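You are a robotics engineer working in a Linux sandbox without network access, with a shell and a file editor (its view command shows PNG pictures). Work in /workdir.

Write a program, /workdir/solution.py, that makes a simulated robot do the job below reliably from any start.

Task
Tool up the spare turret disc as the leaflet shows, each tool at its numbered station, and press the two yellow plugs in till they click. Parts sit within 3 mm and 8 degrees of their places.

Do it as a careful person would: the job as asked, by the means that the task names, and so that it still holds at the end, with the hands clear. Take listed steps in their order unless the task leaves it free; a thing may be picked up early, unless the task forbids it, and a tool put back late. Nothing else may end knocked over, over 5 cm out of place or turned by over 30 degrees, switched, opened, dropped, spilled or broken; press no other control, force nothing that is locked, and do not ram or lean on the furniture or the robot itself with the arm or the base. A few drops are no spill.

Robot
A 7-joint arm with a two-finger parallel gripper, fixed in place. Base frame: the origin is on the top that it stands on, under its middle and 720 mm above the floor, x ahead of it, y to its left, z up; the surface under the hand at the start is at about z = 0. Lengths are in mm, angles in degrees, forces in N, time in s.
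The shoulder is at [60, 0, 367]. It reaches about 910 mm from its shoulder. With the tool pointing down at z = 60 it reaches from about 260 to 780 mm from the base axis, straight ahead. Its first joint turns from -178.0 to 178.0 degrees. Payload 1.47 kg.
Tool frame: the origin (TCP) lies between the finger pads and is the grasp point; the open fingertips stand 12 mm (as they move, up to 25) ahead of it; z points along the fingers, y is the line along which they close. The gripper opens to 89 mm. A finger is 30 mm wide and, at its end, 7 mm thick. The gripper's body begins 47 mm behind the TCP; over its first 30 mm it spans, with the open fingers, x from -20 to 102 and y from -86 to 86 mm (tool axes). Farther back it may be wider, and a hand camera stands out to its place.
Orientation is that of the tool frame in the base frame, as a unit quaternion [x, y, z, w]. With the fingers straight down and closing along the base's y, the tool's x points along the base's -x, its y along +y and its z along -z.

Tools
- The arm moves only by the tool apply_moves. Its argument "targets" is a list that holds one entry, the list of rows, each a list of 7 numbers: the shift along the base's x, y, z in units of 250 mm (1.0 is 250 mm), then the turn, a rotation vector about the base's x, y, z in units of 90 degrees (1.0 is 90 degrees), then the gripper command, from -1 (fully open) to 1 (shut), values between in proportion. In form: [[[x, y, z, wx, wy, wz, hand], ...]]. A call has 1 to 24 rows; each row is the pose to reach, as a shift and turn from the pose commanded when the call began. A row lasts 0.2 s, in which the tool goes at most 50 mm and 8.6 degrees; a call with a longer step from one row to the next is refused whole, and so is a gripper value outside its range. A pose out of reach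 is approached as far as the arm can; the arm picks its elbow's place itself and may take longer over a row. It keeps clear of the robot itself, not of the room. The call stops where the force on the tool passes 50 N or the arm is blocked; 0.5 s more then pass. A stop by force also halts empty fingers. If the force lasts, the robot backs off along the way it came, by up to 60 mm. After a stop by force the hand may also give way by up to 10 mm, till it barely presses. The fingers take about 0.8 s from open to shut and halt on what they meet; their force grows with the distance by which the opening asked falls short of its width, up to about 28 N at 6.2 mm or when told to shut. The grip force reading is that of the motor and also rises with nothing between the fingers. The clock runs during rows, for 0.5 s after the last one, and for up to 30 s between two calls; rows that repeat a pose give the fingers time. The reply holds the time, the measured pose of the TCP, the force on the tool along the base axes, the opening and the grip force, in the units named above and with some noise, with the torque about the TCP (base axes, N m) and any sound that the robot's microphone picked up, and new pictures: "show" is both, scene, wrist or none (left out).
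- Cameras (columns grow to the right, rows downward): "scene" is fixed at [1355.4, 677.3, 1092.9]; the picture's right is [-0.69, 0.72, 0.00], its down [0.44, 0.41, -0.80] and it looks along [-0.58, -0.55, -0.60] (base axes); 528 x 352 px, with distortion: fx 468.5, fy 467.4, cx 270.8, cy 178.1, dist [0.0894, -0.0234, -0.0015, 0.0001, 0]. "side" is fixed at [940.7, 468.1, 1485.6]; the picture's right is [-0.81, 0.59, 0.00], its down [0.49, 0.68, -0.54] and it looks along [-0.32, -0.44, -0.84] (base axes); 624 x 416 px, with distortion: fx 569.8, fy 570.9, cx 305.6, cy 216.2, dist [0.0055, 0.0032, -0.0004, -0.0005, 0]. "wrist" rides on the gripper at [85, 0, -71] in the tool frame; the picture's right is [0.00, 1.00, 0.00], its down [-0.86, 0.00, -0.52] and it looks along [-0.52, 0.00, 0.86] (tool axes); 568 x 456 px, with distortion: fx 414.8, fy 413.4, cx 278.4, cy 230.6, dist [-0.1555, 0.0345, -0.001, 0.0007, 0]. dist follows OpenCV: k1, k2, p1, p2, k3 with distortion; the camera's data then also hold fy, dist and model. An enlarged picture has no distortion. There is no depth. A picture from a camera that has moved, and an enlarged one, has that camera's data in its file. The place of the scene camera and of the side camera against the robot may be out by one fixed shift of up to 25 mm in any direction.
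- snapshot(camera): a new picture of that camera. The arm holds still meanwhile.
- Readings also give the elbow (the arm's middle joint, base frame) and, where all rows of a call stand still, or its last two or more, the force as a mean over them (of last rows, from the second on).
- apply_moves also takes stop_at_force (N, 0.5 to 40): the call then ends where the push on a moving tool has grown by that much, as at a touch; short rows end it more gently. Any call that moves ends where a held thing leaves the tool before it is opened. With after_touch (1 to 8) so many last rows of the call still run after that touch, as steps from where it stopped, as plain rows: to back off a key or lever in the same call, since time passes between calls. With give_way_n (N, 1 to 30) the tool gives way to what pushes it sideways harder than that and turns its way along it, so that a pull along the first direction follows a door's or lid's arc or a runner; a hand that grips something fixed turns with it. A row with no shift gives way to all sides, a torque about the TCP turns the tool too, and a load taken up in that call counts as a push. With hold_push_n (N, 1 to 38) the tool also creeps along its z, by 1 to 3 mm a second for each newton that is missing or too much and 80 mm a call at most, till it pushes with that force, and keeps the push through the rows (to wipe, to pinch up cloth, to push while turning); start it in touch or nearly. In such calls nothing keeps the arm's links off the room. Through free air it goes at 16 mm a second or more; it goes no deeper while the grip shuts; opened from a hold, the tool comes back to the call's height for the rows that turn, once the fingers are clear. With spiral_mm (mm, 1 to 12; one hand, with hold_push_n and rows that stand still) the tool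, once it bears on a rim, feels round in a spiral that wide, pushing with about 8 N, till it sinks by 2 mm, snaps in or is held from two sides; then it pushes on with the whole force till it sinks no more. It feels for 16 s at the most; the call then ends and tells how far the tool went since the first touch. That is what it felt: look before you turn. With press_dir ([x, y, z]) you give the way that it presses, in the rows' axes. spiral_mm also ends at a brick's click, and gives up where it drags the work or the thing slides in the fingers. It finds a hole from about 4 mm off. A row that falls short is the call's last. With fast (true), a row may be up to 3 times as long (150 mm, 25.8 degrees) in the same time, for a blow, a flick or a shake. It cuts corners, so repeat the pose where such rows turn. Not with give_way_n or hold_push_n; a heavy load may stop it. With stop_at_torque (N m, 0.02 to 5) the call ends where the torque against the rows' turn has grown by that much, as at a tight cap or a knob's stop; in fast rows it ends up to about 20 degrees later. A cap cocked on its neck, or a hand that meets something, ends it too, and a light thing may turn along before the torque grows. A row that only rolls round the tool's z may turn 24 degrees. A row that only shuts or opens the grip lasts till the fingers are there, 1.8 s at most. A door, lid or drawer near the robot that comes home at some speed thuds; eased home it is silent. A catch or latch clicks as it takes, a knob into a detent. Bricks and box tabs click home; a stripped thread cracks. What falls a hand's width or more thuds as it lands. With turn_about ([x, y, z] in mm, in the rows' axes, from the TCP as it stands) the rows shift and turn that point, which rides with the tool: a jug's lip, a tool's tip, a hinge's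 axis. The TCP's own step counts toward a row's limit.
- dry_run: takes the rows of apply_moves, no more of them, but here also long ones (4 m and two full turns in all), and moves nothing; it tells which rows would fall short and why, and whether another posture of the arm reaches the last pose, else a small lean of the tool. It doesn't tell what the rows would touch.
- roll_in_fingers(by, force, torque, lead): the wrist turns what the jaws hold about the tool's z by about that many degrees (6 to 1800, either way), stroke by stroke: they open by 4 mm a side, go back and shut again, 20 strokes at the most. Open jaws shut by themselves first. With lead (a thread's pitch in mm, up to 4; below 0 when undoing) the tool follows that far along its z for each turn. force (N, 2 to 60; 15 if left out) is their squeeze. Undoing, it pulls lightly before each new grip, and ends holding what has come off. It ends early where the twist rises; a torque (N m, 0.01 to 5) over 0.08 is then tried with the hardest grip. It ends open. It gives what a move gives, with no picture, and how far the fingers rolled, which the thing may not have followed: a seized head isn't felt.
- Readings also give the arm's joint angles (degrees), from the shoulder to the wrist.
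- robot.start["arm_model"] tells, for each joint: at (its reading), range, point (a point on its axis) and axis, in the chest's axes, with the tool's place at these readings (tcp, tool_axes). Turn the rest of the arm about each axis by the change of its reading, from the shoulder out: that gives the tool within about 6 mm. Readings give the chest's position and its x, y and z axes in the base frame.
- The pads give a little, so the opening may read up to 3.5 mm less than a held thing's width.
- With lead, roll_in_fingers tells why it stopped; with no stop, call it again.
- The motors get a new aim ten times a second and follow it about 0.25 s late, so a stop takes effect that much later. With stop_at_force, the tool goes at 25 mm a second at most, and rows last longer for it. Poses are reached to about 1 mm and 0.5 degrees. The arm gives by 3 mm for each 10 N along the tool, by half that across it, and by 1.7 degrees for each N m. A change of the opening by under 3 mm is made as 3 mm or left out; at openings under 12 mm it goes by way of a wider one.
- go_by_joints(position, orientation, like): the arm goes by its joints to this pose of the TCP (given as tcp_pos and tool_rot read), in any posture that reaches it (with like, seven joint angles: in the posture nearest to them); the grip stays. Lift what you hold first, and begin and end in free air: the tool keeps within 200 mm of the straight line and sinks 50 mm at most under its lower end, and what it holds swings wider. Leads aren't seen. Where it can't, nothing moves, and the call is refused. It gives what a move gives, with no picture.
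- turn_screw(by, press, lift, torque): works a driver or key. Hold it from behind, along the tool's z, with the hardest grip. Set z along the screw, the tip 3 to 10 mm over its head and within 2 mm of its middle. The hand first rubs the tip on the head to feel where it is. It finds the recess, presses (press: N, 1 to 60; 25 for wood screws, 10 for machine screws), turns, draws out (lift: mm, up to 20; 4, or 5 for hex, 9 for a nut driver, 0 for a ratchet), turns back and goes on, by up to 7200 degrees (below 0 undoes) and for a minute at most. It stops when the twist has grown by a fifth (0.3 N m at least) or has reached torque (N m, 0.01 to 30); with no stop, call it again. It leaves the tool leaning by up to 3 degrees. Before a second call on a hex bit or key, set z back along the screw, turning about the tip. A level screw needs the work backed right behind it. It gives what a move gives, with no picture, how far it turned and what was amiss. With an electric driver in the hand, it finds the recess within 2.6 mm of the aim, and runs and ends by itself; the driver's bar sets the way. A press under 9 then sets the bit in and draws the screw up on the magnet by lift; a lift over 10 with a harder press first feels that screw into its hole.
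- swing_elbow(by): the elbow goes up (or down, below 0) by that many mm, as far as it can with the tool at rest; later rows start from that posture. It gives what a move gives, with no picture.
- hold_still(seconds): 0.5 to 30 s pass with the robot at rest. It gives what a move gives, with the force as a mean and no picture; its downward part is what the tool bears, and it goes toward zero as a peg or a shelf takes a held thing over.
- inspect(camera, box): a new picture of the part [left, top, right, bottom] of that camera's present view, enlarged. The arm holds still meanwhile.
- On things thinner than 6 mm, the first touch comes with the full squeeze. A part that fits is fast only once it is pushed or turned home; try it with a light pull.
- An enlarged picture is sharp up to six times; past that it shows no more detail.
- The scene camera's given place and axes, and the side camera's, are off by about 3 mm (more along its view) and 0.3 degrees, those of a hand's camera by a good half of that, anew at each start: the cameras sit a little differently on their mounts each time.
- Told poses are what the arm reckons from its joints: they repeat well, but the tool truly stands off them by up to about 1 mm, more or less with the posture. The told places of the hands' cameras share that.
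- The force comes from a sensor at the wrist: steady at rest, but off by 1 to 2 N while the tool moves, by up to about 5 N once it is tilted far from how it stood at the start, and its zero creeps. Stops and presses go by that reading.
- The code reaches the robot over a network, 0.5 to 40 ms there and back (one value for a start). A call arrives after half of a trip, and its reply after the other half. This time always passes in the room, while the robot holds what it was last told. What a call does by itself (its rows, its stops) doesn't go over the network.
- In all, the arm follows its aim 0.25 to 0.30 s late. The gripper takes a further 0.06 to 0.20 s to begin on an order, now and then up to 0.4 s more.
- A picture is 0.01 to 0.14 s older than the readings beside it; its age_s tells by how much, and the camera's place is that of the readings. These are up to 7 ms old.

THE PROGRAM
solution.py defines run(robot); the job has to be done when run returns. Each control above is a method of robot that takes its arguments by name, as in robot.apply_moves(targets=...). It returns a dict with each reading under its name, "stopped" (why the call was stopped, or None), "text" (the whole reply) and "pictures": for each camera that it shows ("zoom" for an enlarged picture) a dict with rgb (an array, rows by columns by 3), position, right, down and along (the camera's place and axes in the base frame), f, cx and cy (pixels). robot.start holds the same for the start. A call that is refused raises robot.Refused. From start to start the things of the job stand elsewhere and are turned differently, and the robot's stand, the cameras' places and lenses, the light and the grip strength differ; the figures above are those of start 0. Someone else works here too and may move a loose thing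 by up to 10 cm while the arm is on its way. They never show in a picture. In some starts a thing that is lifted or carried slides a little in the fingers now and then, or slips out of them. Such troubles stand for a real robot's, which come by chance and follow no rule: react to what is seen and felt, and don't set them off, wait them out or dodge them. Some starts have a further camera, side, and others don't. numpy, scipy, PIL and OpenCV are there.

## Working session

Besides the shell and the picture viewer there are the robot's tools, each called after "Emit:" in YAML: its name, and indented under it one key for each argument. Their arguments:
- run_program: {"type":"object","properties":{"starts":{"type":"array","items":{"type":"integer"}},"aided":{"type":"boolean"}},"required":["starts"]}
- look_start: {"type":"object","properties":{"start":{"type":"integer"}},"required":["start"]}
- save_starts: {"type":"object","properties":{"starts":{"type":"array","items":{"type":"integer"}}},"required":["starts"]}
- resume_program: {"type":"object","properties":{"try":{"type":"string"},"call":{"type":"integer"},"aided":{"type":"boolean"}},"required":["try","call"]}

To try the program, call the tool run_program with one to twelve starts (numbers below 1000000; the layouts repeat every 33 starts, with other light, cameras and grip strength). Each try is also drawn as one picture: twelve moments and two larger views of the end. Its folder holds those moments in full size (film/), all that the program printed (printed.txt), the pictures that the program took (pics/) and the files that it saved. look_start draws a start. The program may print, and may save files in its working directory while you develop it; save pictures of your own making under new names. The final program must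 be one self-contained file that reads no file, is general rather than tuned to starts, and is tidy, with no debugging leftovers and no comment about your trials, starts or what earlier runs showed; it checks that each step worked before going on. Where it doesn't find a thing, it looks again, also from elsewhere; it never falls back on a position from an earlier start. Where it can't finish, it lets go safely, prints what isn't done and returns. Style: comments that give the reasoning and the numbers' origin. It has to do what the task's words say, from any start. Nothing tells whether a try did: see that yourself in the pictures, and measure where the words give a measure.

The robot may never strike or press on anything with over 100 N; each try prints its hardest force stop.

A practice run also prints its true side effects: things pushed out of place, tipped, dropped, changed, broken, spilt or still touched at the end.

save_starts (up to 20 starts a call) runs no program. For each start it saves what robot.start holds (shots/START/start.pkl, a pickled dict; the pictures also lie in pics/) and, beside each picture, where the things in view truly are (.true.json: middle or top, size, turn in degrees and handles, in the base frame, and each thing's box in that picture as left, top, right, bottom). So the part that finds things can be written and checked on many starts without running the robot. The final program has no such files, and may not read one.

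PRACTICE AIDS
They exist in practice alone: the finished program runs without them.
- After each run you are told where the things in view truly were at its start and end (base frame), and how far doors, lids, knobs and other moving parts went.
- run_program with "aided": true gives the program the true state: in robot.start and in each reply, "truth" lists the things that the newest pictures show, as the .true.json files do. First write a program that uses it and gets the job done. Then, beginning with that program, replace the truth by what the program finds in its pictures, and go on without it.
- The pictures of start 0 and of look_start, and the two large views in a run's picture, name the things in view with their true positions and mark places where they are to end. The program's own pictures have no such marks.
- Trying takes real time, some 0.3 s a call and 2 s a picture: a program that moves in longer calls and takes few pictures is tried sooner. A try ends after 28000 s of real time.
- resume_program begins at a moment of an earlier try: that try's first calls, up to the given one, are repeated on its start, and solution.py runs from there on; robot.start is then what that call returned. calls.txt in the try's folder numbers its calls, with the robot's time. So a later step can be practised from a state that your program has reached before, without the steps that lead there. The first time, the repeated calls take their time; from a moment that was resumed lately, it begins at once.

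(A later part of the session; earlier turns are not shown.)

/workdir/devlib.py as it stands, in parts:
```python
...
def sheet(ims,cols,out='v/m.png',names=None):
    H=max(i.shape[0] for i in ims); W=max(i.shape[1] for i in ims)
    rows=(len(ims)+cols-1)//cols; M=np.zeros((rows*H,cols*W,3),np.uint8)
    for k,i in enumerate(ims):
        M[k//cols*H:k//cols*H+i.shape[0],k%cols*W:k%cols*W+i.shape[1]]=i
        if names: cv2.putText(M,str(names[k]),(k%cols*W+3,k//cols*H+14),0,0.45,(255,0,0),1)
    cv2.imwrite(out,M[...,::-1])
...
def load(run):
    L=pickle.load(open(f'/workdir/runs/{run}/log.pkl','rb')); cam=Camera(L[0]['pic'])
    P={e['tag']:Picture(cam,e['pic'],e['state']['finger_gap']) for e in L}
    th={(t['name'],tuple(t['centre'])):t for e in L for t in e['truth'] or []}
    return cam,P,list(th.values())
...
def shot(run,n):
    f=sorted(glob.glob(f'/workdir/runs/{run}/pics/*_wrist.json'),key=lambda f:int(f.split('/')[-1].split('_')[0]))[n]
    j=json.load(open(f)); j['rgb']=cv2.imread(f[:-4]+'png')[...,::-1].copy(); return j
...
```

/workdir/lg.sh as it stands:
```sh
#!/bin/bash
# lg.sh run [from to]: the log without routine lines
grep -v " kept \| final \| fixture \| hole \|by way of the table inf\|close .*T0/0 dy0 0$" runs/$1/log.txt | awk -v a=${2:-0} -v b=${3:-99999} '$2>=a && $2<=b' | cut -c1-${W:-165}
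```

```bash
cd /workdir && cat src/50_plan.py src/90_dev.py devlib.py
```

```text
# ------------------------------------------------------------------ planning

# Choices are ranked by a cost: 1 is about what leaning the hand by 60 degrees is worth.

class Space:
    """The free room over the bench, with these bodies on it."""

    def __init__(self, kinematics, bodies):
        self.kinematics = kinematics
        self.relief = lru_cache(lambda margin: Relief(bodies, margin))

    def lift_for_arm(self, joints):
        """How much too low the forearm is, taken as 110 mm thick."""
        return 55 - self.relief(55).room(self.kinematics.forearm(joints))

    def lift_to_cross(self, tools, joints, cloud):
        """How much too low these poses are for moving sideways.

        A part on the table that was overlooked would stand 87 mm high at the most.
        """
        points = place(tools, cloud)
        return np.max([25 - self.relief(14).room(points), 95 - points[..., 2].min(1), self.lift_for_arm(joints) + 20], axis=0)

    def postures(self, tools, guess=None):
        """The postures for these poses and their costs, which rise toward the limits and are infinite beyond."""
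        joints, reached = self.kinematics.solve(tools, guess)
        spare = np.minimum(joints - self.kinematics.low, self.kinematics.high - joints)
        cost = 0.4 * np.exp(-spare / 15).sum(1) + 0.3 * ((joints[:, [2, 4, 6]] / [60, 90, 160]) ** 2).sum(1)
        return joints, np.where(reached & (self.lift_for_arm(joints) < 0), cost, np.inf)

    def viewpoints(self, about, joints, random):
        """Two poses and postures from which the camera has a close and open view of a place, from two sides."""
        yaw, pitch, distance = grid(np.arange(0, 360, 20) + 20 * random.random(), range(-15, 61, 15), (235, 290, 370)).T
        cameras = hand_rot(yaw, pitch) @ CAMERA_MOUNT[:3, :3]
        backs = -cameras[:, :, 2]
        tools = pose(about + backs * distance[:, None], cameras) @ inverse(CAMERA_MOUNT)
        postures, cost = self.postures(tools)
        cost[self.lift_to_cross(tools, postures, hand_shape(OPEN).shell[::3]) > 0] = np.inf
        sights = about + ring(15, 0, n=6)[:, None] + backs[:, None, None] * np.arange(50, 235, 12)[:, None]
        cost += 4 * (self.relief(3).room(sights) < 0).mean(1) + distance / 70 + abs(angle_between(backs, Z) - 32) / 25
        for _ in range(2):
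            k = np.argmin(cost + abs(postures - joints).max(1) / 100)
            if np.isfinite(cost[k]):
                joints = postures[k]
                yield tools[k], joints
                cost += np.maximum(42 - angle_between(backs, backs[k]), 0) / 8

    def free_spots(self, table, near):
        """A few places on the table, well apart, with room all round and in easy reach."""
        spots = cells_over((-700, -700), (700, 700), 20).reshape(-1, 2)
        spots = np.column_stack([spots, np.zeros(len(spots))])
        spots = spots[table.shape.distance(place(inverse(table.pose), spots + ring(90, -1, n=8)[:, None])).max(0) < 0]
        crowding = sum((self.relief(14).under(spots[:, None] + ring(r, 0)) > 1).mean(1) * weight
                       for r, weight in ((15, 1000), (40, 1000), (65, 10), (90, 3), (130, 1)))
        cost = crowding + abs(norm((spots - self.kinematics.shoulder)[:, :2]) - 450) / 150 + norm(spots - near) / 500
        for _ in range(3):
            spot = spots[cost.argmin()]
            yield spot
            cost[norm(spots - spot) < 120] += 100


@lru_cache(None)
def grasps_on(kind, hold):
    """Poses of the tool in the part's frame that take it by this hold, and the cost of each.

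    A good grasp has its contact spread wide, near the pads' middle and near the part's centre of weight.
    """
    frame = pose(hold.points.mean(0), swing(Y, hold.axis))
    contacts, outside = place(inverse(frame), hold.points), place(inverse(frame), kind.shell)
    proud = outside[abs(outside[:, 1]) > hold.width / 2 + 0.6] * [1, 0, 1]
    proud = proud[np.unique(proud // 2, axis=0, return_index=True)[1]]
    weight = place(inverse(frame), kind.skin[0].mean(0)) * [1, 0, 1]
    across, _, along = abs(contacts).max(0)
    tips = grid(*(np.arange(-n, n + 1) * step for n, step in ((7, 2 + across / 10), (0, 0), (11, 1.5 + along / 11))))
    poses, costs = [], []
    for yaw, pitch in grid([0] if kind.turned and hold.axis is Y else [0, 180], np.arange(-180, 180, 7.5)):
        R = hand_rot(yaw, pitch)
        on_pad, beside = ((points - tips[:, None]) @ R for points in (contacts, proud))
        # The pads are 30 by 38 mm; their outer 1.5 mm are not counted on.
        touching = (abs(on_pad[..., 0]) < 13.5) & (abs(on_pad[..., 2] + 19) < 17.5)
        good = (touching.sum(1) >= 4) & ~((abs(beside[..., 0]) < 16.5) & (beside[..., 2] < 1.5)).any(1)
        share = touching[good] / touching[good].sum(1, keepdims=True)
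        centre = share @ contacts
        spread = 1.5 + (share * norm(contacts - centre[:, None])).sum(1)
        x, _, z = ((centre - tips[good]) @ R).T
        costs.append((4 + 0.08 * norm(centre - weight)) / spread + (x / 20) ** 2 + ((z + 15) / 22) ** 2)
        poses.append(frame @ pose(tips[good] - finger_tip(hold.width) * R[:, 2], R))
    return np.concatenate(poses), np.concatenate(costs)


@dataclass
class Reach:
    """The hand at a part: its pose and posture, its opening when off the part, and how far it stops short."""
    part: Body
    tool: np.ndarray
    joints: np.ndarray
    gap: float
    short: float


class Site:
    """A part where it is or is to be, and how well the hand can get at it there with each grasp.

    With `may_drop` the hand may let go that much above: the part is in its hole by then and slides home.
    """
    # Play between finger and part, room kept round other things, and the cost of making do with so little.
    FITS = [(9, 7, 0.0), (5, 3, 0.4), (2.5, 1, 1.5)]
    STEEPEST = 68

    def __init__(self, space, part, may_drop=0, headroom=1.5):
        self.space, self.part, self.may_drop, self.headroom = space, part, may_drop, headroom
        self.itself = Relief([part], 1)
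        self.known = {}

    def frames(self, hold):
        """The part's pose, and those that a turned part can as well be thought to have."""
        rolls = np.zeros(1)
        if self.part.shape.turned and hold.axis is Y:
            up = self.part.pose[2, :3]
            rolls = np.arange(0, 360, 15) if abs(up[2]) > 0.97 else heading(up) + np.array([0, 180])
        return self.part.pose @ pose(rot=turn(Z, rolls))

    def lean_cost(self, tools):
        """The hand comes straight down, so the fingers have to close along a fairly level line."""
        lean = angle_between(tools[..., :3, 2], -Z)
        return np.where((lean < self.STEEPEST) & (abs(tools[..., 2, 1]) < 0.55), (lean / 60) ** 2, np.inf)

    def least_costs(self, hold):
        """What each grasp costs here at the very least."""
        frames = self.frames(hold)
        tools = frames[::len(frames) // 4 or 1, None] @ grasps_on(self.part.shape, hold)[0]
        tips = place(tools, grid((-15, 15), [0], [finger_tip(hold.width)]))
        return np.where(tips[..., 2].min(-1) > 1, self.lean_cost(tools), np.inf).min(0)

    def shortfall(self, tools, width, gap, margin, mind_part=True):
        """How much higher each pose would have to be for the hand to keep its headroom over other things."""
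        hand = hand_shape(round(gap))
        short = np.zeros(len(tools))
        for cloud in (hand.corners, hand.shell):
            left = np.flatnonzero(short <= self.may_drop)
            for some in in_lots(left, 50):
                points = place(tools[some], cloud)
                # The tips swing forward as they close.
                ahead = max(finger_tip(width) - finger_tip(gap), 0) * tools[some, None, :3, 2]
                short[some] = np.maximum(self.headroom - self.space.relief(margin).room(points + ahead), 0)
                short[some[mind_part & (self.itself.room(points) < 0)]] = np.inf
        return short

    def rate(self, hold, numbers):
        """The cost here of each of these grasps, and the reach that goes with it."""
        new = [k for k in numbers if (hold, k) not in self.known]
        if new:
            frames = self.frames(hold)
            tools = (frames @ grasps_on(self.part.shape, hold)[0][new, None]).reshape(-1, 4, 4)
            lean = self.lean_cost(tools)
            fit, short, gap = np.full((3, len(tools)), np.inf)
            overhang = 26 * abs(tools[:, 2, 1]).min()  # of a slanting side over the pad that is to go under it
            for play, margin, cost in self.FITS:
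                left = np.flatnonzero(np.isfinite(lean) & (fit > cost))
                opening = min(hold.width + 2 * (play + overhang), OPEN)
                above = self.shortfall(tools[left], hold.width, opening, margin)
                costs = np.where(above <= self.may_drop, cost + 0.1 * above, np.inf)
                better = costs < fit[left]
                fit[left[better]], short[left[better]], gap[left[better]] = costs[better], above[better], opening
            left, joints = np.flatnonzero(np.isfinite(fit)), np.zeros((len(tools), 7))
            if len(left):
                joints[left], cost = self.space.postures(raised(tools[left], short[left]))
                fit[left] += lean[left] + np.maximum(cost, self.space.postures(raised(tools[left], 80), joints[left])[1])
            for k, j in zip(new, fit.reshape(len(new), -1).argmin(1) + len(frames) * np.arange(len(new))):
                part = Body(self.part.shape, frames[j % len(frames)])
                self.known[hold, k] = fit[j], Reach(part, tools[j], joints[j], gap[j], short[j])
        return [self.known[hold, k] for k in numbers]


@dataclass
class Transfer:
    cost: float
    hold: Hold = None
    start: Reach = None
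    end: Reach = None


def best_transfer(start, end, whim, most=9.0):
    """The cheapest way to take a part from one site to another in one grasp.

    Grasps are tried in the order of their least costs, till no better one can come.  `whim` adds
    to the costs, so that a second attempt need not repeat the first.
    """
    best = Transfer(most)
    for hold in start.part.shape.holds:
        own = grasps_on(start.part.shape, hold)[1]
        own = own + whim(len(own))
        least = own + start.least_costs(hold) + end.least_costs(hold) + 0.3
        order = np.argsort(least)[:np.isfinite(least).sum()]
        while len(order) and least[order[0]] < best.cost:
            size = 24 if best.hold else 60
            numbers, order = order[:size], order[size:]
            starts = {k: rated for k, rated in zip(numbers, start.rate(hold, numbers)) if own[k] + rated[0] < best.cost}
            for (k, (there, taking)), (cost, leaving) in zip(starts.items(), end.rate(hold, list(starts))):
                if own[k] + there + cost < best.cost:
                    best = Transfer(own[k] + there + cost, hold, taking, leaving)
            if best.hold and len(order) and least[order[0]] > best.cost - 1.0:
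                break
    return best if best.hold else Transfer(np.inf)


# ---- development recorder (not in the final program)
import pickle, time, traceback, os
WATCHDOG = 1300; _LOG = None; _STATE = dict(t=0, truth={}, n=0, calls=0, t0=time.time())
SH = {'round': ROUND, 'brass': SLEEVE, 'spot': SPOT_DRILL, 'twist': TWIST_DRILL, 'countersink': COUNTERSINK, 'thread': TAP, 'square': SQUARE, 'yellow': PLUG}
SHAPES = dict(MOUNT=MOUNT, DISC=DISC, HOLDER_RACK=HOLDER_RACK, TOOL_RACK=TOOL_RACK, LEAFLET=LEAFLET, TOOL_LIST=TOOL_LIST, **{k.name: k for k in KINDS})
def _fmt(a):
    if isinstance(a, np.ndarray): return '[' + ' '.join(('%.0f' if a.size == 7 else '%.1f') % v for v in a.ravel()) + ']'
    if isinstance(a, (float, np.floating)): return '%.2f' % a
    if isinstance(a, tuple): return '(' + ' '.join(map(_fmt, a)) + ')'
    return str(a)
def note(*args):
    if _LOG: print('%3d %6.1f' % (_STATE['calls'], _STATE['t']), *map(_fmt, args), file=_LOG, flush=True)
def truth_near(T):
    th = [t for t in _STATE.get('last', []) if t['name'].split()[0] in SH and norm((np.array(t['centre']) - T[:3, 3])[:2]) < 30]
    return ' '.join('%s%s y%d T%d' % (t['name'][:6], t['centre'], t['yaw'], t['tilt']) for t in th)
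def truth_error(b):
    th = [t for t in _STATE.get('last', []) if SH.get(t['name'].split()[0]) is b.shape and norm(b.middle - t['centre']) < 30]
    return ' '.join('%s T%d/%d' % (_fmt(b.middle - t['centre']), angle_between(b.pose[:3, 2], Z), t['tilt']) for t in th)
def _pack(b):
    name = [k for k, v in SHAPES.items() if v is b.shape]
    return (name[0] if name else b.shape.corners.max(0), b.pose)
def keep(job, tag, pictures, about):
    if not _LOG: return
    sc = job.scene; _STATE['n'] += 1
    d = dict(tag=tag, about=about, seat=job.arm.camera.seat, wood=job.arm.camera.wood, shots=[(p.number, p.gap) for p in pictures], fixtures=[_pack(b) for b in sc.fixtures], disc=sc.disc and sc.disc.pose,
             loose=[_pack(b) for b in sc.loose], seated=[_pack(b) for b in sc.seated.values()], held=job.arm.held and _pack(job.arm.held), truth=list(_STATE['truth'].values()), tool=job.arm.tool, joints=job.arm.joints, calls=_STATE['calls'])
    os.makedirs('kept', exist_ok=True); pickle.dump(d, open('kept/%03d_%s.pkl' % (_STATE['n'], tag), 'wb'))
    note('kept', _STATE['n'], tag, 'pics', [p.number for p in pictures])
def compare(loose, th, allp=False):
    out = []; left = list(loose)
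    for t in th:
        S = SH.get(t['name'].split()[0])
        if S is None: continue
        b = min(left, key=lambda b: norm(b.middle - t['centre']), default=None)
        if b is None or norm(b.middle - t['centre']) > 35: out.append('MISSING %s %s T%d' % (S.name, t['centre'], t['tilt'])); continue
        left.remove(b); tilt = angle_between(b.pose[:3, 2], Z); e = b.middle - t['centre']
        dy = 0 if S.turned or t['tilt'] > 20 else wrap(heading(b.pose[:3, 0]) - t['yaw'])
        if allp or b.shape is not S or norm(e) > 3.5 or abs(tilt - t['tilt']) > 9 or abs(dy) > 6:
            out.append('%s%s %s e%s T%d/%d dy%.0f %s' % ('' if b.shape is S else 'WRONG ' + b.shape.name + ' for ', S.name, np.int_(t['centre']), _fmt(e), tilt, t['tilt'], dy, _fmt(getattr(b, 'note', 0))))
    return out + ['EXTRA %s %s T%d %s' % (b.shape.name, _fmt(b.middle), angle_between(b.pose[:3, 2], Z), _fmt(getattr(b, 'note', 0))) for b in left]
def report(job, tag, about=np.zeros(3), reach=9999):
    sc = job.scene; near = lambda p: norm((p - about)[:2]) < reach
    B = [b for b in sc.loose + list(sc.seated.values()) if near(b.middle)]
    for line in compare(B, [t for t in _STATE['truth'].values() if near(np.array(t['centre']))], reach < 999): note('   ', tag, line)
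class _Recorder:
    def __init__(s, robot): s.r = robot; s.start = robot.start; s.Refused = robot.Refused
    def __getattr__(s, name):
        def call(**kw):
            if _STATE['t'] > WATCHDOG: raise SystemError('watchdog')
            r = getattr(s.r, name)(**kw); _STATE['calls'] += 1; _STATE['t'] = r.get('time', _STATE['t'])
            if r.get('truth') and r.get('pictures'):
                _STATE['last'] = r['truth']
                if _STATE.get('moved'): _STATE['truth'] = {}; _STATE['moved'] = False
                for t in r['truth']: _STATE['truth'][t['name'], tuple(np.int_(t['centre']) // 6)] = t
            if name == 'go_by_joints': print('%3d %6.1f' % (_STATE['calls'], _STATE['t']), 'joints', _fmt(np.array(kw['like'])), _fmt(np.array(r['joint angles'])), _fmt(np.array(r['tcp_pos']) - kw['position']), r['stopped'] or '', file=_STATE['moves'], flush=True)
            if name == 'apply_moves':
                opts = {k: v for k, v in kw.items() if k != 'targets'}; rows = np.array(kw['targets'][0])
                if rows[0, 6] > 0.99: _STATE['moved'] = True
                extra = [l for l in r['text'].split('\n') if l.split(':')[0] not in ('time', 'tcp_pos', 'tool_rot', 'wrist_force', 'moment', 'finger_gap', 'grasp_force', 'joint angles', 'elbow', 'chest position', 'chest axes', 'mean force', "joints allow a turn about the tool's z of")]
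                print('%3d %6.1f' % (_STATE['calls'], _STATE['t']), len(rows), _fmt(rows[-1, :3] * 250), _fmt(rows[-1, 3:6] * 90), opts or '', '->', r['tcp_pos'], r['wrist_force'], r['finger_gap'], _fmt(np.array(r['joint angles'])), *extra, file=_STATE['moves'], flush=True)
                if extra and not (len(extra) == 1 and ('as much as was asked' in extra[0] or 'stops so far' in extra[0])): note('  ..', *extra)
            return r
        return call
_look = Arm.look
def _look_dev(self):
    p = _look(self); _STATE['pics'] = p.number = _STATE.get('pics', 0) + 1; p.gap = self.gap
    return p
Arm.look = _look_dev
_run = run
def run(robot):
    global _LOG
    _LOG = open('log.txt', 'w'); _STATE['moves'] = open('moves.txt', 'w')
    try: _run(_Recorder(robot))
    except Exception:
        note('CRASH', traceback.format_exc()); print(traceback.format_exc()[-600:])
    import resource
    note('end: real', time.time() - _STATE['t0'], 'cpu', time.process_time(), 'MB', resource.getrusage(0).ru_maxrss // 1024)
import pickle,time,glob,os,sys
for _f in sorted(glob.glob('/workdir/src/[1-9][05]_*.py')):
    exec(compile(open(_f).read(),_f,'exec'))
def sheet(ims,cols,out='v/m.png',names=None):
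    H=max(i.shape[0] for i in ims); W=max(i.shape[1] for i in ims)
    rows=(len(ims)+cols-1)//cols; M=np.zeros((rows*H,cols*W,3),np.uint8)
    for k,i in enumerate(ims):
        M[k//cols*H:k//cols*H+i.shape[0],k%cols*W:k%cols*W+i.shape[1]]=i
        if names: cv2.putText(M,str(names[k]),(k%cols*W+3,k//cols*H+14),0,0.45,(255,0,0),1)
    cv2.imwrite(out,M[...,::-1])
SH={'round':ROUND,'brass':SLEEVE,'spot':SPOT_DRILL,'twist':TWIST_DRILL,'countersink':COUNTERSINK,'thread':TAP,'square':SQUARE,'yellow':PLUG}
def load(run):
    L=pickle.load(open(f'/workdir/runs/{run}/log.pkl','rb')); cam=Camera(L[0]['pic'])
    P={e['tag']:Picture(cam,e['pic'],e['state']['finger_gap']) for e in L}
    th={(t['name'],tuple(t['centre'])):t for e in L for t in e['truth'] or []}
    return cam,P,list(th.values())
def true_bodies(th):
    c=lambda n:np.array([t['centre'] for t in th if n in t['name']])
    yaw=[t['yaw'] for t in th if 'twist' in t['name']][0]+180; R=turn(Z,yaw)
    D=(c('twist')[0]+R@[181,6,0])*[1,1,0]
    B=[Body(Shape([block((-550,550),(-460,260),(-30,0),'wood')]),pose(D,R)),Body(MOUNT,np.eye(4)),Body(DISC,pose(D,R@turn(Z,90))),Body(HOLDER_RACK,pose(D+R@[285,30,0],R)),Body(TOOL_RACK,pose(D+R@[-265,30,0],R)),Body(TOOL_LIST,pose(D+R@[-230,-370,0],R))]
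    for t in th:
        if t['name']=='leaflet':
            Q=turn(Z,t['yaw']+180); B.append(Body(LEAFLET,pose(np.array(t['centre'])*[1,1,0]+Q@[0,96.5,0],Q)))
        elif t['tilt'] in (0,180):
            S=SH[t['name'].split()[0]]; Q=turn(Z,t['yaw'])@turn(X,t['tilt']); B.append(Body(S,pose(t['centre']-Q@S.middle,Q)))
    return B
def draw(p,bodies,s=1,col=(0,255,0)):
    im=cv2.resize(p.rgb,None,fx=s,fy=s,interpolation=cv2.INTER_CUBIC) if s!=1 else p.rgb.copy()
    for b in bodies:
        P,_,_=b.shape.seen_edges(place(inverse(b.pose),p.eye))
        for u in p.pixels(place(b.pose,P)):
            if abs(u).max()<3000: cv2.circle(im,tuple(((u+.5)*s*8-4).astype(int)),5,col,-1,cv2.LINE_AA,3)
    return im
fmt=_fmt; np.set_printoptions(suppress=True,linewidth=200)
import json
def shot(run,n):
    f=sorted(glob.glob(f'/workdir/runs/{run}/pics/*_wrist.json'),key=lambda f:int(f.split('/')[-1].split('_')[0]))[n]
    j=json.load(open(f)); j['rgb']=cv2.imread(f[:-4]+'png')[...,::-1].copy(); return j
def unpack(e):
    if isinstance(e[0],str): return Body(SHAPES[e[0]],e[1])
    l,w,_=e[0]; return Body(Shape([block((-l,l),(-w,w),(-30,0),'wood')]),e[1])
def kept(run,n):
    d=pickle.load(open(glob.glob(f'/workdir/runs/{run}/kept/{n:03d}_*')[0],'rb'))
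    cam=Camera(shot(run,1)); cam.seat=d['seat']; cam.wood=d['wood']
    sc=Scene(); sc.fixtures=[unpack(e) for e in d['fixtures']]; sc.table=sc.fixtures[1]; sc.disc=Body(DISC,d['disc'])
    sc.loose=[unpack(e) for e in d['loose']]; sc.seated={k:unpack(e) for k,e in enumerate(d['seated'])}
    d['held']=d['held'] and unpack(d['held'])
    return sc,[Picture(cam,shot(run,k),g) for k,g in d['shots']],d
def seat6(cam): return np.r_[cam.seat[:3,3],rotation_vector(cam.seat[:3,:3])].round(2)
def crop(p,at,r=60,size=300,im=None):
    at=np.array(at,float); u=p.pixels(at); s=414*r/norm(at-p.eye)
    if not(0<u[0]<568 and 0<u[1]<456): return None
    im=p.rgb if im is None else im; k=im.shape[0]/456; u=(u+.5)*k; s*=k
    return cv2.warpAffine(im,np.array([[size/2/s,0,size/2-u[0]*size/2/s],[0,size/2/s,size/2-u[1]*size/2/s]]),(size,size),flags=cv2.INTER_CUBIC)
def crops(pics,at,r=60,size=300,B=None): return [i for i in (crop(p,at,r,size,draw(p,B,3) if B else None) for p in pics) if i is not None]
def offline_job(sc,start):
    class A: pass
    j=Job.__new__(Job); j.scene=sc; j.arm=A(); j.arm.kinematics=Kinematics(pickle.load(open(f'/workdir/shots/{start}/start.pkl','rb'))); j.setbacks=[]; j.random=np.random.default_rng(0); j.pressed=set()
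    return j
```

```bash
cd /workdir && python3 - <<'E'
import pickle,glob,numpy as np
for r in ['023_start3','023_start10']:
  print(r)
  for f in sorted(glob.glob(f'runs/{r}/kept/*'))[::3]:
    d=pickle.load(open(f,'rb')); print(f.split('/')[-1][:-4], d['wood'].round(2).tolist(), end=' | ')
  print()
E
grep -H "passed" runs/023_start*/log.txt | cut -c1-260
```

```text
023_start3
001_survey [4.869999885559082, 0.12999999523162842, 0.30000001192092896] | 004_held [5.0, 0.12999999523162842, 0.3100000023841858] | 007_close [5.090000152587891, 0.15000000596046448, 0.30000001192092896] | 010_held [4.920000076293945, 0.14000000059604645, 0.3100000023841858] | 013_hover [5.21999979019165, 0.14000000059604645, 0.28999999165534973] | 016_after [5.03000020980835, 0.12999999523162842, 0.2800000011920929] | 019_held [5.039999961853027, 0.12999999523162842, 0.30000001192092896] | 022_close [4.980000019073486, 0.14000000059604645, 0.3100000023841858] | 025_held [5.059999942779541, 0.12999999523162842, 0.30000001192092896] | 028_close [5.090000152587891, 0.14000000059604645, 0.30000001192092896] | 031_close [5.130000114440918, 0.12999999523162842, 0.28999999165534973] | 034_close [5.119999885559082, 0.14000000059604645, 0.30000001192092896] | 037_close [5.110000133514404, 0.12999999523162842, 0.3100000023841858] | 040_held [4.820000171661377, 0.12999999523162842, 0.2800000011920929] | 043_close [5.119999885559082, 0.12999999523162842, 0.28999999165534973] | 046_held [5.019999980926514, 0.12999999523162842, 0.2800000011920929] | 049_close [5.239999771118164, -0.11999999731779099, 0.029999999329447746] | 052_search [5.199999809265137, -0.10000000149011612, 0.019999999552965164] | 055_search [5.230000019073486, -0.10000000149011612, 0.019999999552965164] | 058_final [5.389999866485596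, -0.05999999865889549, 0.009999999776482582] | 061_search [5.199999809265137, -0.10000000149011612, 0.019999999552965164] | 064_search [5.199999809265137, -0.10000000149011612, 0.019999999552965164] | 
023_start10
001_survey [4.960000038146973, 0.17000000178813934, 0.3499999940395355] | 004_held [4.769999980926514, 0.1599999964237213, 0.3199999928474426] | 007_close [5.110000133514404, 0.18000000715255737, 0.3499999940395355] | 010_held [5.010000228881836, 0.18000000715255737, 0.33000001311302185] | 013_hover [5.070000171661377, 0.18000000715255737, 0.3199999928474426] | 016_after [5.079999923706055, 0.17000000178813934, 0.33000001311302185] | 019_hover [4.929999828338623, 0.17000000178813934, 0.33000001311302185] | 022_after [4.929999828338623, 0.1899999976158142, 0.3499999940395355] | 025_held [4.96999979019165, 0.1599999964237213, 0.3199999928474426] | 028_close [5.090000152587891, 0.17000000178813934, 0.3100000023841858] | 031_close [4.989999771118164, 0.17000000178813934, 0.33000001311302185] | 034_held [4.989999771118164, 0.17000000178813934, 0.3199999928474426] | 037_hover [4.980000019073486, 0.17000000178813934, 0.33000001311302185] | 040_after [5.039999961853027, 0.18000000715255737, 0.3400000035762787] | 043_search [5.130000114440918, 0.1599999964237213, 0.33000001311302185] | 046_held [5.050000190734863, 0.1599999964237213, 0.3400000035762787] | 049_close [5.090000152587891, 0.17000000178813934, 0.3400000035762787] | 052_held [5.059999942779541, 0.18000000715255737, 0.3400000035762787] | 055_close [5.110000133514404, 0.17000000178813934, 0.3400000035762787] | 058_held [5.119999885559082, 0.18000000715255737, 0.3400000035762787] | 061_close [5.03000020980835, 0.17000000178813934, 0.3400000035762787] | 064_held [5.050000190734863, 0.1599999964237213, 0.3400000035762787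] | 067_close [5.050000190734863, 0.15000000596046448, 0.33000001311302185] | 070_held [5.090000152587891, 0.17000000178813934, 0.3199999928474426] | 073_close [4.96999979019165, 0.15000000596046448, 0.33000001311302185] | 076_search [5.099999904632568, 0.1599999964237213, 0.33000001311302185] | 079_held [5.110000133514404, 0.18000000715255737, 0.3400000035762787] | 082_close [5.099999904632568, 0.17000000178813934, 0.3400000035762787] | 085_held [5.130000114440918, 0.17000000178813934, 0.3400000035762787] | 088_final [5.159999847412109, 0.17000000178813934, 0.3499999940395355] | 091_close [5.099999904632568, 0.17000000178813934, 0.3400000035762787] | 094_close [5.010000228881836, 0.17000000178813934, 0.3199999928474426] | 
runs/023_start10/log.txt:182  290.2   .. stops so far: 1, the hardest at 50 N stopped in row 1: the force on the tool passed its limit at 50 N (the readings are from after the stop); the commanded pose is now the measured one
runs/023_start11/log.txt: 79  136.3   .. heard: snap stops so far: 1, the hardest at 50 N stopped in row 6: the force on the tool passed its limit at 50 N (the readings are from after the stop); the commanded pose is now the measured one
runs/023_start6/log.txt: 54  100.4   .. heard: snap stops so far: 1, the hardest at 50 N stopped in row 6: the force on the tool passed its limit at 50 N (the readings are from after the stop); the commanded pose is now the measured one
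runs/023_start7/log.txt:232  378.1   .. stops so far: 1, the hardest at 50 N stopped in row 1: the force on the tool passed its limit at 50 N (the readings are from after the stop); the commanded pose is now the measured one
```

```bash
cd /workdir && python3 - <<'E'
from devlib import *
ims=[];nm=[]
for n in (46,47,48,49):
    d=pickle.load(open(glob.glob(f'runs/023_start3/kept/{n:03d}_*')[0],'rb'))
    for k,g in d['shots']:
        ims.append(shot('023_start3',k)['rgb']); nm.append(f"{n} {d['tag']} {d['wood'].round(2)}")
sheet(ims,3,names=nm)
E
for r in 10:290.2 7:378.1 11:136.3 6:100.4; do s=${r%:*}; t=${r#*:}; echo "== $s"; awk -v t=$t '$2>=t-7 && $2<=t+2' runs/023_start$s/moves.txt | cut -c1-210; done
```

```text
== 10
176  284.7 11 [-295.6 252.5 0.2] [-0.2 0.1 9.4]  -> [251.8, -190.9, 153.6] [0.4, -0.7, -2.9] 39.2 [-44 -18 -0 169 -1 29 -14]
177  285.6 2 [0.2 0.1 -20.3] [0.1 -0.4 0.1]  -> [252.5, -190.7, 133.5] [-0.1, -0.9, -3.3] 38.9 [-44 -12 -1 169 -0 23 -14]
179  286.9 2 [-0.9 -0.4 -14.0] [0.1 0.4 0.2]  -> [251.3, -191.2, 119.7] [0.6, -0.8, -3.0] 38.9 [-44 -8 -1 169 0 19 -15]
181  288.1 2 [0.2 0.2 -5.0] [-0.0 0.2 -0.4]  -> [251.5, -191.6, 114.3] [0.3, -0.7, -3.2] 38.9 [-44 -7 -1 169 -0 18 -15]
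182  290.2 1 [0.0 0.0 -37.6] [0.0 0.0 0.0] {'stop_at_force': 8} -> [251.6, -191.6, 80.0] [0.5, -1.0, -2.9] 38.9 [-43 4 -1 168 1 8 -16] stops so far: 1, the hardest at 50 N stopped in row 1: the force on the too
183  291.4 1 [0.0 0.0 0.0] [0.0 0.0 0.0]  -> [251.6, -191.6, 79.9] [0.6, -0.8, 0.0] 58.3 [-43 4 -1 168 1 8 -16] stops so far: 1, the hardest at 50 N
== 7
226  372.7 10 [-288.1 215.2 0.0] [-0.1 0.1 -19.5]  -> [211.2, -277.4, 152.1] [0.4, 0.0, -2.7] 39.6 [-53 -8 -9 160 -3 28 16]
227  373.6 2 [-0.2 -0.4 -19.7] [0.0 -0.2 -0.2]  -> [211.1, -277.4, 133.0] [0.5, 0.0, -2.9] 39.6 [-53 -4 -9 160 -2 24 15]
229  374.8 2 [-0.3 -1.2 -15.1] [0.3 -0.0 0.2]  -> [211.0, -278.6, 117.6] [0.5, -0.1, -2.9] 39.6 [-52 -0 -10 160 1 20 12]
231  376.0 2 [-0.3 -0.1 -4.6] [0.1 0.5 -0.2]  -> [210.2, -279.2, 113.7] [0.5, 0.1, -2.7] 39.6 [-52 1 -10 160 0 20 13]
232  378.1 1 [0.0 0.0 -38.7] [-0.0 0.0 -0.0] {'stop_at_force': 8} -> [210.3, -279.3, 79.5] [0.1, -0.8, -2.4] 38.8 [-53 10 -8 159 5 12 10] stops so far: 1, the hardest at 50 N stopped in row 1: the force on the 
233  379.2 1 [0.0 0.0 0.0] [0.0 0.0 0.0]  -> [210.4, -279.4, 79.5] [0.4, -0.4, 0.2] 58.5 [-53 10 -8 159 6 12 10] stops so far: 1, the hardest at 50 N
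== 11
 75  130.1 1 [0.0 0.0 0.0] [0.0 0.0 0.0]  -> [410.6, -164.4, 89.0] [-0.4, -0.1, 0.0] 35.6 [-26 14 0 152 -3 8 7]
 76  131.6 5 [0.0 0.0 75.0] [-0.0 0.0 -0.0]  -> [410.8, -164.7, 164.2] [-0.4, -0.3, 0.1] 35.6 [-26 -1 1 152 -1 22 6]
 77  132.8 3 [2.2 -0.5 -44.9] [3.2 6.0 0.1]  -> [412.7, -164.9, 118.3] [-0.3, -0.1, 0.3] 0.0 [-26 10 1 146 -1 24 6]
 78  134.6 1 [0.0 0.0 -24.0] [-0.0 0.0 -0.0] {'stop_at_force': 4} -> [413.1, -165.2, 99.4] [-0.3, -0.3, 0.1] 0.0 [-26 14 1 146 -1 21 6] stopped in row 1: the force on the tool changed by as much as was asked; t
 79  136.3 8 [0.0 0.0 0.0] [0.0 0.0 0.0] {'hold_push_n': 28, 'press_dir': [0, 0, -1], 'give_way_n': 2} -> [412.0, -164.5, 93.9] [-1.4, 0.3, 1.6] 0.0 [-26 15 1 146 -1 20 6] heard: snap stops so far: 1, the harde
 80  137.8 5 [0.0 0.0 50.0] [0.0 0.0 0.0]  -> [412.8, -164.6, 143.8] [-0.6, 0.0, 0.1] 0.0 [-26 6 1 146 -0 29 5] stops so far: 1, the hardest at 50 N
== 6
 50   94.2 1 [0.0 0.0 0.0] [0.0 0.0 0.0]  -> [136.7, -295.7, 85.3] [0.3, 0.2, -0.4] 35.6 [-43 10 -30 156 13 23 -10]
 51   95.8 5 [0.0 0.0 75.0] [0.0 -0.0 0.0]  -> [136.1, -295.9, 160.1] [0.3, 0.5, -0.5] 35.6 [-42 -9 -35 156 -9 39 6]
 52   97.2 joints [-75 -2 -0 163 0 18 -0] [-70 -1 -5 163 0 19 -1] [0.2 0.3 -0.5] 
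 53   98.7 1 [0.0 0.0 -24.0] [0.0 0.0 -0.0] {'stop_at_force': 4} -> [136.4, -292.1, 98.6] [0.3, 0.2, 0.9] 0.0 [-70 2 -5 163 1 14 -1] stopped in row 1: the force on the tool changed by as much as was asked; the 
 54  100.4 8 [0.0 0.0 0.0] [0.0 0.0 0.0] {'hold_push_n': 28, 'press_dir': [0, 0, -1], 'give_way_n': 2} -> [136.0, -290.0, 93.9] [0.2, 0.4, -0.1] 0.0 [-70 4 -5 163 2 14 -2] heard: snap stops so far: 1, the harde
 55  101.9 5 [0.0 0.0 50.0] [0.0 0.0 -0.0]  -> [136.2, -290.8, 144.1] [0.2, 0.4, -0.4] 0.0 [-70 -9 -6 163 -2 27 0] stops so far: 1, the hardest at 50 N
```

View /workdir/v/m.png

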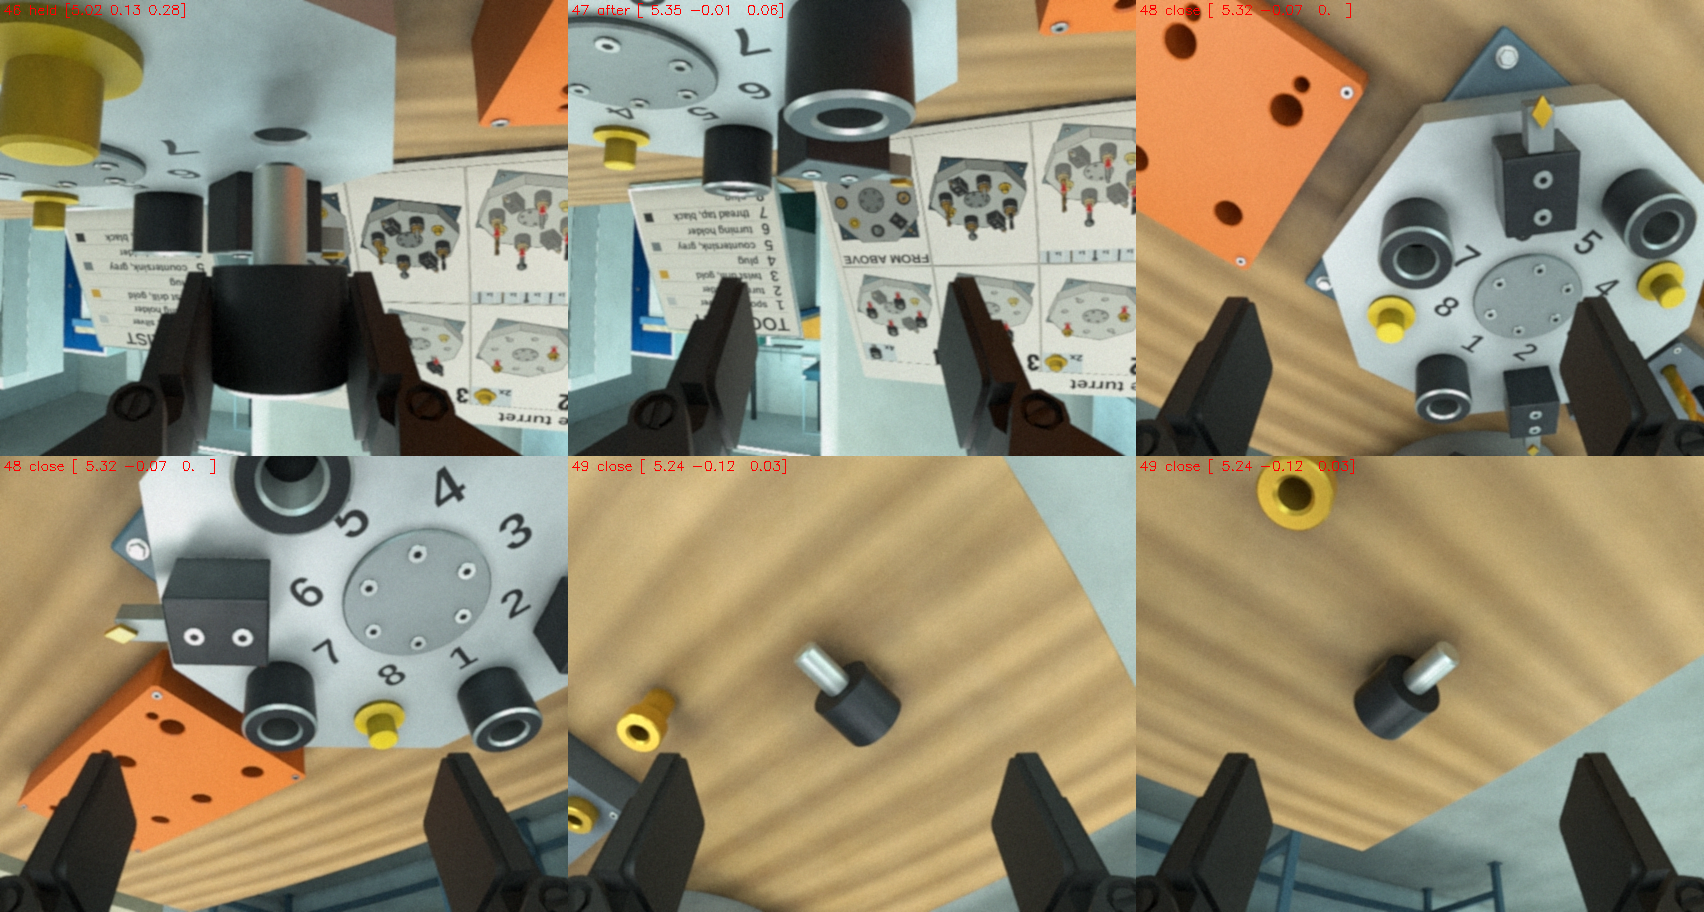

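```bash
cd /workdir && W=200 ./lg.sh 023_start3 225 460 | grep -v "held\|hover\|aim\|stopped in row"
```

```text
138  231.0 gap 40.00 [0.0 0.0 -0.9]
147  241.8 left -0.78 round [200.0, -370.0, 93.0] y55 T0
150  244.6 after True 0.82 1459.09 round [200.0, -370.0, 52.0] y55 T0
150  244.6 ==== round holder at station 1
154  250.2     close round holder [ 358 -448   32] e[0.9 0.1 0.3] T179/180 dy0 (2578.10 0.78 0.79)
154  250.2 direct inf
154  250.2 by way of the table 2.23 4.74
154  250.2 grasp 40 [11.0 0.0 34.4] lean 52.50 37.50 gap 58.00 58.00 short 0.00 [-24 61 -17 88 -36 62 140] [-110 53 6 92 14 69 21]
160  271.0 gap 39.60 [-0.1 0.0 -0.3]
169  284.3 ==== round holder at station 1
174  293.0     close round holder [450 -67  32] e[-0.0 0.8 -0.1] T179/180 dy0 (2506.33 0.76 0.77)
174  293.0 direct inf
174  293.0 by way of the table 2.38 4.86
174  293.0 grasp 40 [11.0 0.0 34.4] lean 52.50 37.50 gap 58.00 58.00 short 0.00 [25 48 -14 113 -34 61 155] [-2 52 -0 92 -1 73 -1]
180  313.4 gap 39.20 [-0.1 0.0 -0.3]
190  328.0 ==== round holder at station 1
195  332.9     close round holder [284 -99  32] e[0.3 0.1 0.3] T180/180 dy0 (2693.88 0.78 0.77)
195  332.9 direct inf
195  332.9 by way of the table 2.34 5.41
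195  332.9 grasp 40 [-8.5 -0.0 32.9] lean 37.50 52.50 gap 58.00 58.00 short 0.00 [-19 31 -2 137 -4 49 -3] [-130 55 -13 99 -30 68 151]
199  352.0 gap 39.60 [-0.7 -0.0 -0.0]
209  369.2 ==== round holder at station 1
214  377.0     close round holder [  -3 -458   20] e[0.8 -0.4 -0.3] T89/90 dy0 (3139.45 0.83 0.65)
214  377.0 direct 2.50
214  377.0 grasp 40 [11.0 0.0 57.6] lean 37.28 52.50 gap 58.00 58.00 short 2.31 [-37 53 -38 146 16 -24 60] [-17 26 -7 142 -32 60 -11]
219  389.2 gap 39.60 [0.2 0.0 -0.0]
229  402.5 left 27.87 round [200.0, -191.0, 92.0] y-120 T1
230  407.9 left after spiral 0.18
233  410.4 after False 0.66 1199.94 round [200.0, -190.0, 52.0] y-121 T0
237  415.8 ==== round holder at station 7
241  426.5     close round holder [500 -22  20] e[0.7 0.9 0.1] T90/90 dy0 (3228.64 0.83 0.56)
241  426.5 direct 2.83
241  426.5 grasp 40 [11.0 0.0 57.6] lean 38.08 52.50 gap 58.00 58.00 short 2.31 [-6 48 1 153 -3 -59 -3] [-18 23 -7 149 -93 49 -10]
246  436.7 gap 39.60 [-0.1 -0.0 0.1]
255  449.2 left 2.89 round [290.0, -280.0, 92.0] y-60 T1
258  452.0 after False 0.51 1260.71 round [290.0, -280.0, 52.0] y-61 T0
262  459.3     close MISSING round holder [290.0, -280.0, 52.0] T0
262  459.3 ==== round holder at station 7
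```

```bash
cd /workdir && for t in 283 326 367; do awk -v t=$t '$2>=t-7 && $2<=t+3' runs/023_start3/moves.txt | cut -c1-170; echo; done; ls runs/023_start3; python3 - <<'E'
import pickle,glob,numpy as np
for n in range(28,45):
    d=pickle.load(open(glob.glob(f'/workdir/runs/023_start3/kept/{n:03d}_*')[0],'rb'))
    print(n,d['tag'],d['about'].round(),[(t['centre'],t['tilt'],t['yaw']) for t in d['truth'] if 'round' in t['name']])
E
```

```text
163  277.6 17 [-366.9 -15.5 1.0] [55.2 -71.7 11.8]  -> [1.2, -457.8, 132.2] [0.8, 0.8, -3.6] 39.6 [-101 40 -6 95 21 80 18]
164  278.7 3 [0.6 -0.4 -61.7] [0.3 -0.3 0.3]  -> [1.9, -458.4, 70.3] [0.7, 1.0, -3.7] 39.6 [-101 48 -6 93 22 76 16]
166  280.0 2 [-0.5 -0.1 -27.9] [-0.6 0.5 -0.2]  -> [1.5, -458.4, 42.5] [0.7, 0.7, -3.6] 39.6 [-100 51 -6 92 23 73 15]
167  281.5 1 [0.0 0.0 -18.0] [0.0 -0.0 0.0] {'stop_at_force': 4} -> [1.3, -458.9, 30.5] [0.6, 0.7, -3.4] 39.6 [-102 53 -5 91 22 72 15] stopped in row 1: the force on the 
168  282.7 1 [0.0 0.0 0.0] [0.0 0.0 0.0]  -> [1.4, -458.7, 30.5] [0.6, 1.0, -0.4] 58.4 [-102 53 -5 92 22 71 15]
169  284.3 5 [0.0 0.0 75.0] [0.0 -0.0 0.0]  -> [1.4, -458.6, 105.4] [0.6, 0.5, -0.8] 58.4 [-101 43 -6 94 21 78 17]
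170  285.4 2 [0.0 0.0 15.7] [0.0 0.0 0.0]  -> [1.4, -458.2, 121.8] [0.5, 0.7, -0.7] 88.8 [-101 41 -6 95 21 79 18]

184  321.3 10 [34.9 23.6 -5.9] [51.8 9.4 34.6]  -> [497.8, -20.0, 126.7] [-0.8, 0.7, -2.6] 39.2 [-29 46 34 94 -21 86 13]
185  322.5 3 [-0.2 0.0 -56.3] [-0.1 0.5 -0.1]  -> [497.5, -20.0, 70.0] [-0.7, 0.3, -2.7] 39.2 [-26 53 30 92 -23 81 14]
187  323.8 2 [0.4 -0.0 -27.9] [-0.1 -0.1 0.0]  -> [498.4, -20.2, 42.3] [-0.8, 0.6, -2.5] 39.2 [-25 56 29 91 -24 79 14]
188  325.2 1 [0.0 0.0 -18.0] [0.0 0.0 0.0] {'stop_at_force': 4} -> [497.3, -20.8, 30.2] [-1.1, 0.6, -2.6] 39.2 [-26 58 29 90 -25 78 14] stopped in row 1: the force on the
189  326.4 1 [0.0 0.0 0.0] [0.0 0.0 0.0]  -> [498.2, -19.9, 30.3] [-0.9, 0.5, 0.5] 58.0 [-26 58 29 90 -25 78 14]
190  328.0 5 [0.0 0.0 75.0] [0.0 0.0 0.0]  -> [498.2, -20.0, 105.0] [-0.7, 0.5, 0.6] 58.0 [-27 49 32 93 -21 84 13]

203  362.6 17 [-388.3 189.6 -5.8] [-14.9 68.4 -92.8]  -> [-360.1, -158.6, 126.7] [0.0, 1.6, -2.9] 39.6 [-86 73 -67 105 22 71 108]
204  363.7 3 [0.1 -0.1 -57.8] [0.2 -0.2 0.1]  -> [-359.3, -158.8, 68.4] [0.3, 1.7, -2.9] 39.6 [-89 78 -62 102 25 68 111]
206  364.9 2 [-0.7 -0.3 -26.9] [-1.3 -0.0 -0.1]  -> [-360.1, -159.1, 42.1] [0.3, 1.9, -2.8] 39.6 [-91 80 -60 100 27 66 112]
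207  366.4 1 [0.0 0.0 -18.0] [-0.0 0.0 -0.0] {'stop_at_force': 4} -> [-359.9, -158.6, 29.0] [0.0, 1.3, -2.7] 39.6 [-91 81 -58 100 28 66 113] stopped in row 1: the force o
208  367.6 1 [0.0 0.0 0.0] [0.0 0.0 0.0]  -> [-360.6, -159.3, 29.2] [0.1, 1.6, 0.2] 58.4 [-91 81 -58 99 27 66 113]
209  369.2 5 [0.0 0.0 75.0] [0.0 -0.0 -0.0]  -> [-360.0, -159.0, 104.3] [0.1, 1.7, 0.0] 58.4 [-87 74 -65 104 24 70 109]

calls.txt
film
film.png
kept
log.txt
moves.txt
pics
printed.txt
solution.py
28 close [ 359. -448.   31.] [([200.0, -370.0, 52.0], 0, 55.0), ([358.0, -448.0, 32.0], 180, 156.0), ([450.0, -67.0, 32.0], 180, -163.0), ([284.0, -99.0, 32.0], 180, -156.0)]
29 hover [ 359. -448.   32.] [([200.0, -370.0, 52.0], 0, 55.0), ([358.0, -448.0, 32.0], 180, 156.0), ([450.0, -67.0, 32.0], 180, -163.0), ([284.0, -99.0, 32.0], 180, -156.0)]
30 held [   0. -460.   20.] [([200.0, -370.0, 52.0], 0, 55.0), ([0.0, -460.0, 60.0], 89, 135.0), ([450.0, -67.0, 32.0], 180, -163.0), ([284.0, -99.0, 32.0], 180, -156.0)]
31 close [451. -66.  31.] [([200.0, -370.0, 52.0], 0, 55.0), ([-3.0, -458.0, 20.0], 90, 135.0), ([450.0, -67.0, 32.0], 180, -163.0), ([284.0, -99.0, 32.0], 180, -156.0)]
32 hover [450. -66.  32.] [([200.0, -370.0, 52.0], 0, 55.0), ([-3.0, -458.0, 20.0], 90, 135.0), ([450.0, -67.0, 32.0], 180, -163.0), ([284.0, -99.0, 32.0], 180, -156.0)]
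33 held [500. -20.  20.] [([200.0, -370.0, 52.0], 0, 55.0), ([-3.0, -458.0, 20.0], 90, 135.0), ([500.0, -20.0, 60.0], 90, -90.0), ([284.0, -99.0, 32.0], 180, -156.0)]
34 close [284. -99.  32.] [([200.0, -370.0, 52.0], 0, 55.0), ([-3.0, -458.0, 20.0], 90, 135.0), ([500.0, -22.0, 20.0], 90, -90.0), ([284.0, -99.0, 32.0], 180, -156.0)]
35 hover [284. -99.  32.] [([200.0, -370.0, 52.0], 0, 55.0), ([-3.0, -458.0, 20.0], 90, 135.0), ([500.0, -22.0, 20.0], 90, -90.0), ([284.0, -99.0, 32.0], 180, -156.0)]
36 held [-360. -160.   20.] [([200.0, -370.0, 52.0], 0, 55.0), ([-3.0, -458.0, 20.0], 90, 135.0), ([500.0, -22.0, 20.0], 90, -90.0), ([-359.0, -160.0, 60.0], 90, 0.0)]
37 close [  -0. -460.   20.] [([200.0, -370.0, 52.0], 0, 55.0), ([-3.0, -458.0, 20.0], 90, 135.0), ([500.0, -22.0, 20.0], 90, -90.0), ([-357.0, -160.0, 20.0], 90, 0.0)]
38 hover [  -2. -458.   20.] [([200.0, -370.0, 52.0], 0, 55.0), ([-3.0, -458.0, 20.0], 90, 135.0), ([500.0, -22.0, 20.0], 90, -90.0), ([-357.0, -160.0, 20.0], 90, 0.0)]
39 held [ 200. -190.   20.] [([200.0, -370.0, 52.0], 0, 55.0), ([198.0, -190.0, 107.0], 1, -120.0), ([500.0, -22.0, 20.0], 90, -90.0), ([-357.0, -160.0, 20.0], 90, 0.0)]
40 held [ 199. -191.   20.] [([200.0, -370.0, 52.0], 0, 55.0), ([200.0, -191.0, 92.0], 1, -120.0), ([500.0, -22.0, 20.0], 90, -90.0), ([-357.0, -160.0, 20.0], 90, 0.0)]
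41 after [ 200. -190.   52.] [([200.0, -370.0, 52.0], 0, 55.0), ([200.0, -190.0, 52.0], 0, -121.0), ([500.0, -22.0, 20.0], 90, -90.0), ([-357.0, -160.0, 20.0], 90, 0.0)]
42 close [ 200. -190.   52.] [([200.0, -370.0, 52.0], 0, 55.0), ([200.0, -190.0, 52.0], 0, -121.0), ([500.0, -22.0, 20.0], 90, -90.0), ([-357.0, -160.0, 20.0], 90, 0.0)]
43 close [499. -21.  20.] [([200.0, -370.0, 52.0], 0, 55.0), ([200.0, -190.0, 52.0], 0, -121.0), ([500.0, -22.0, 20.0], 90, -90.0), ([-357.0, -160.0, 20.0], 90, 0.0)]
44 hover [501. -21.  20.] [([200.0, -370.0, 52.0], 0, 55.0), ([200.0, -190.0, 52.0], 0, -121.0), ([500.0, -22.0, 20.0], 90, -90.0), ([-357.0, -160.0, 20.0], 90, 0.0)]
```

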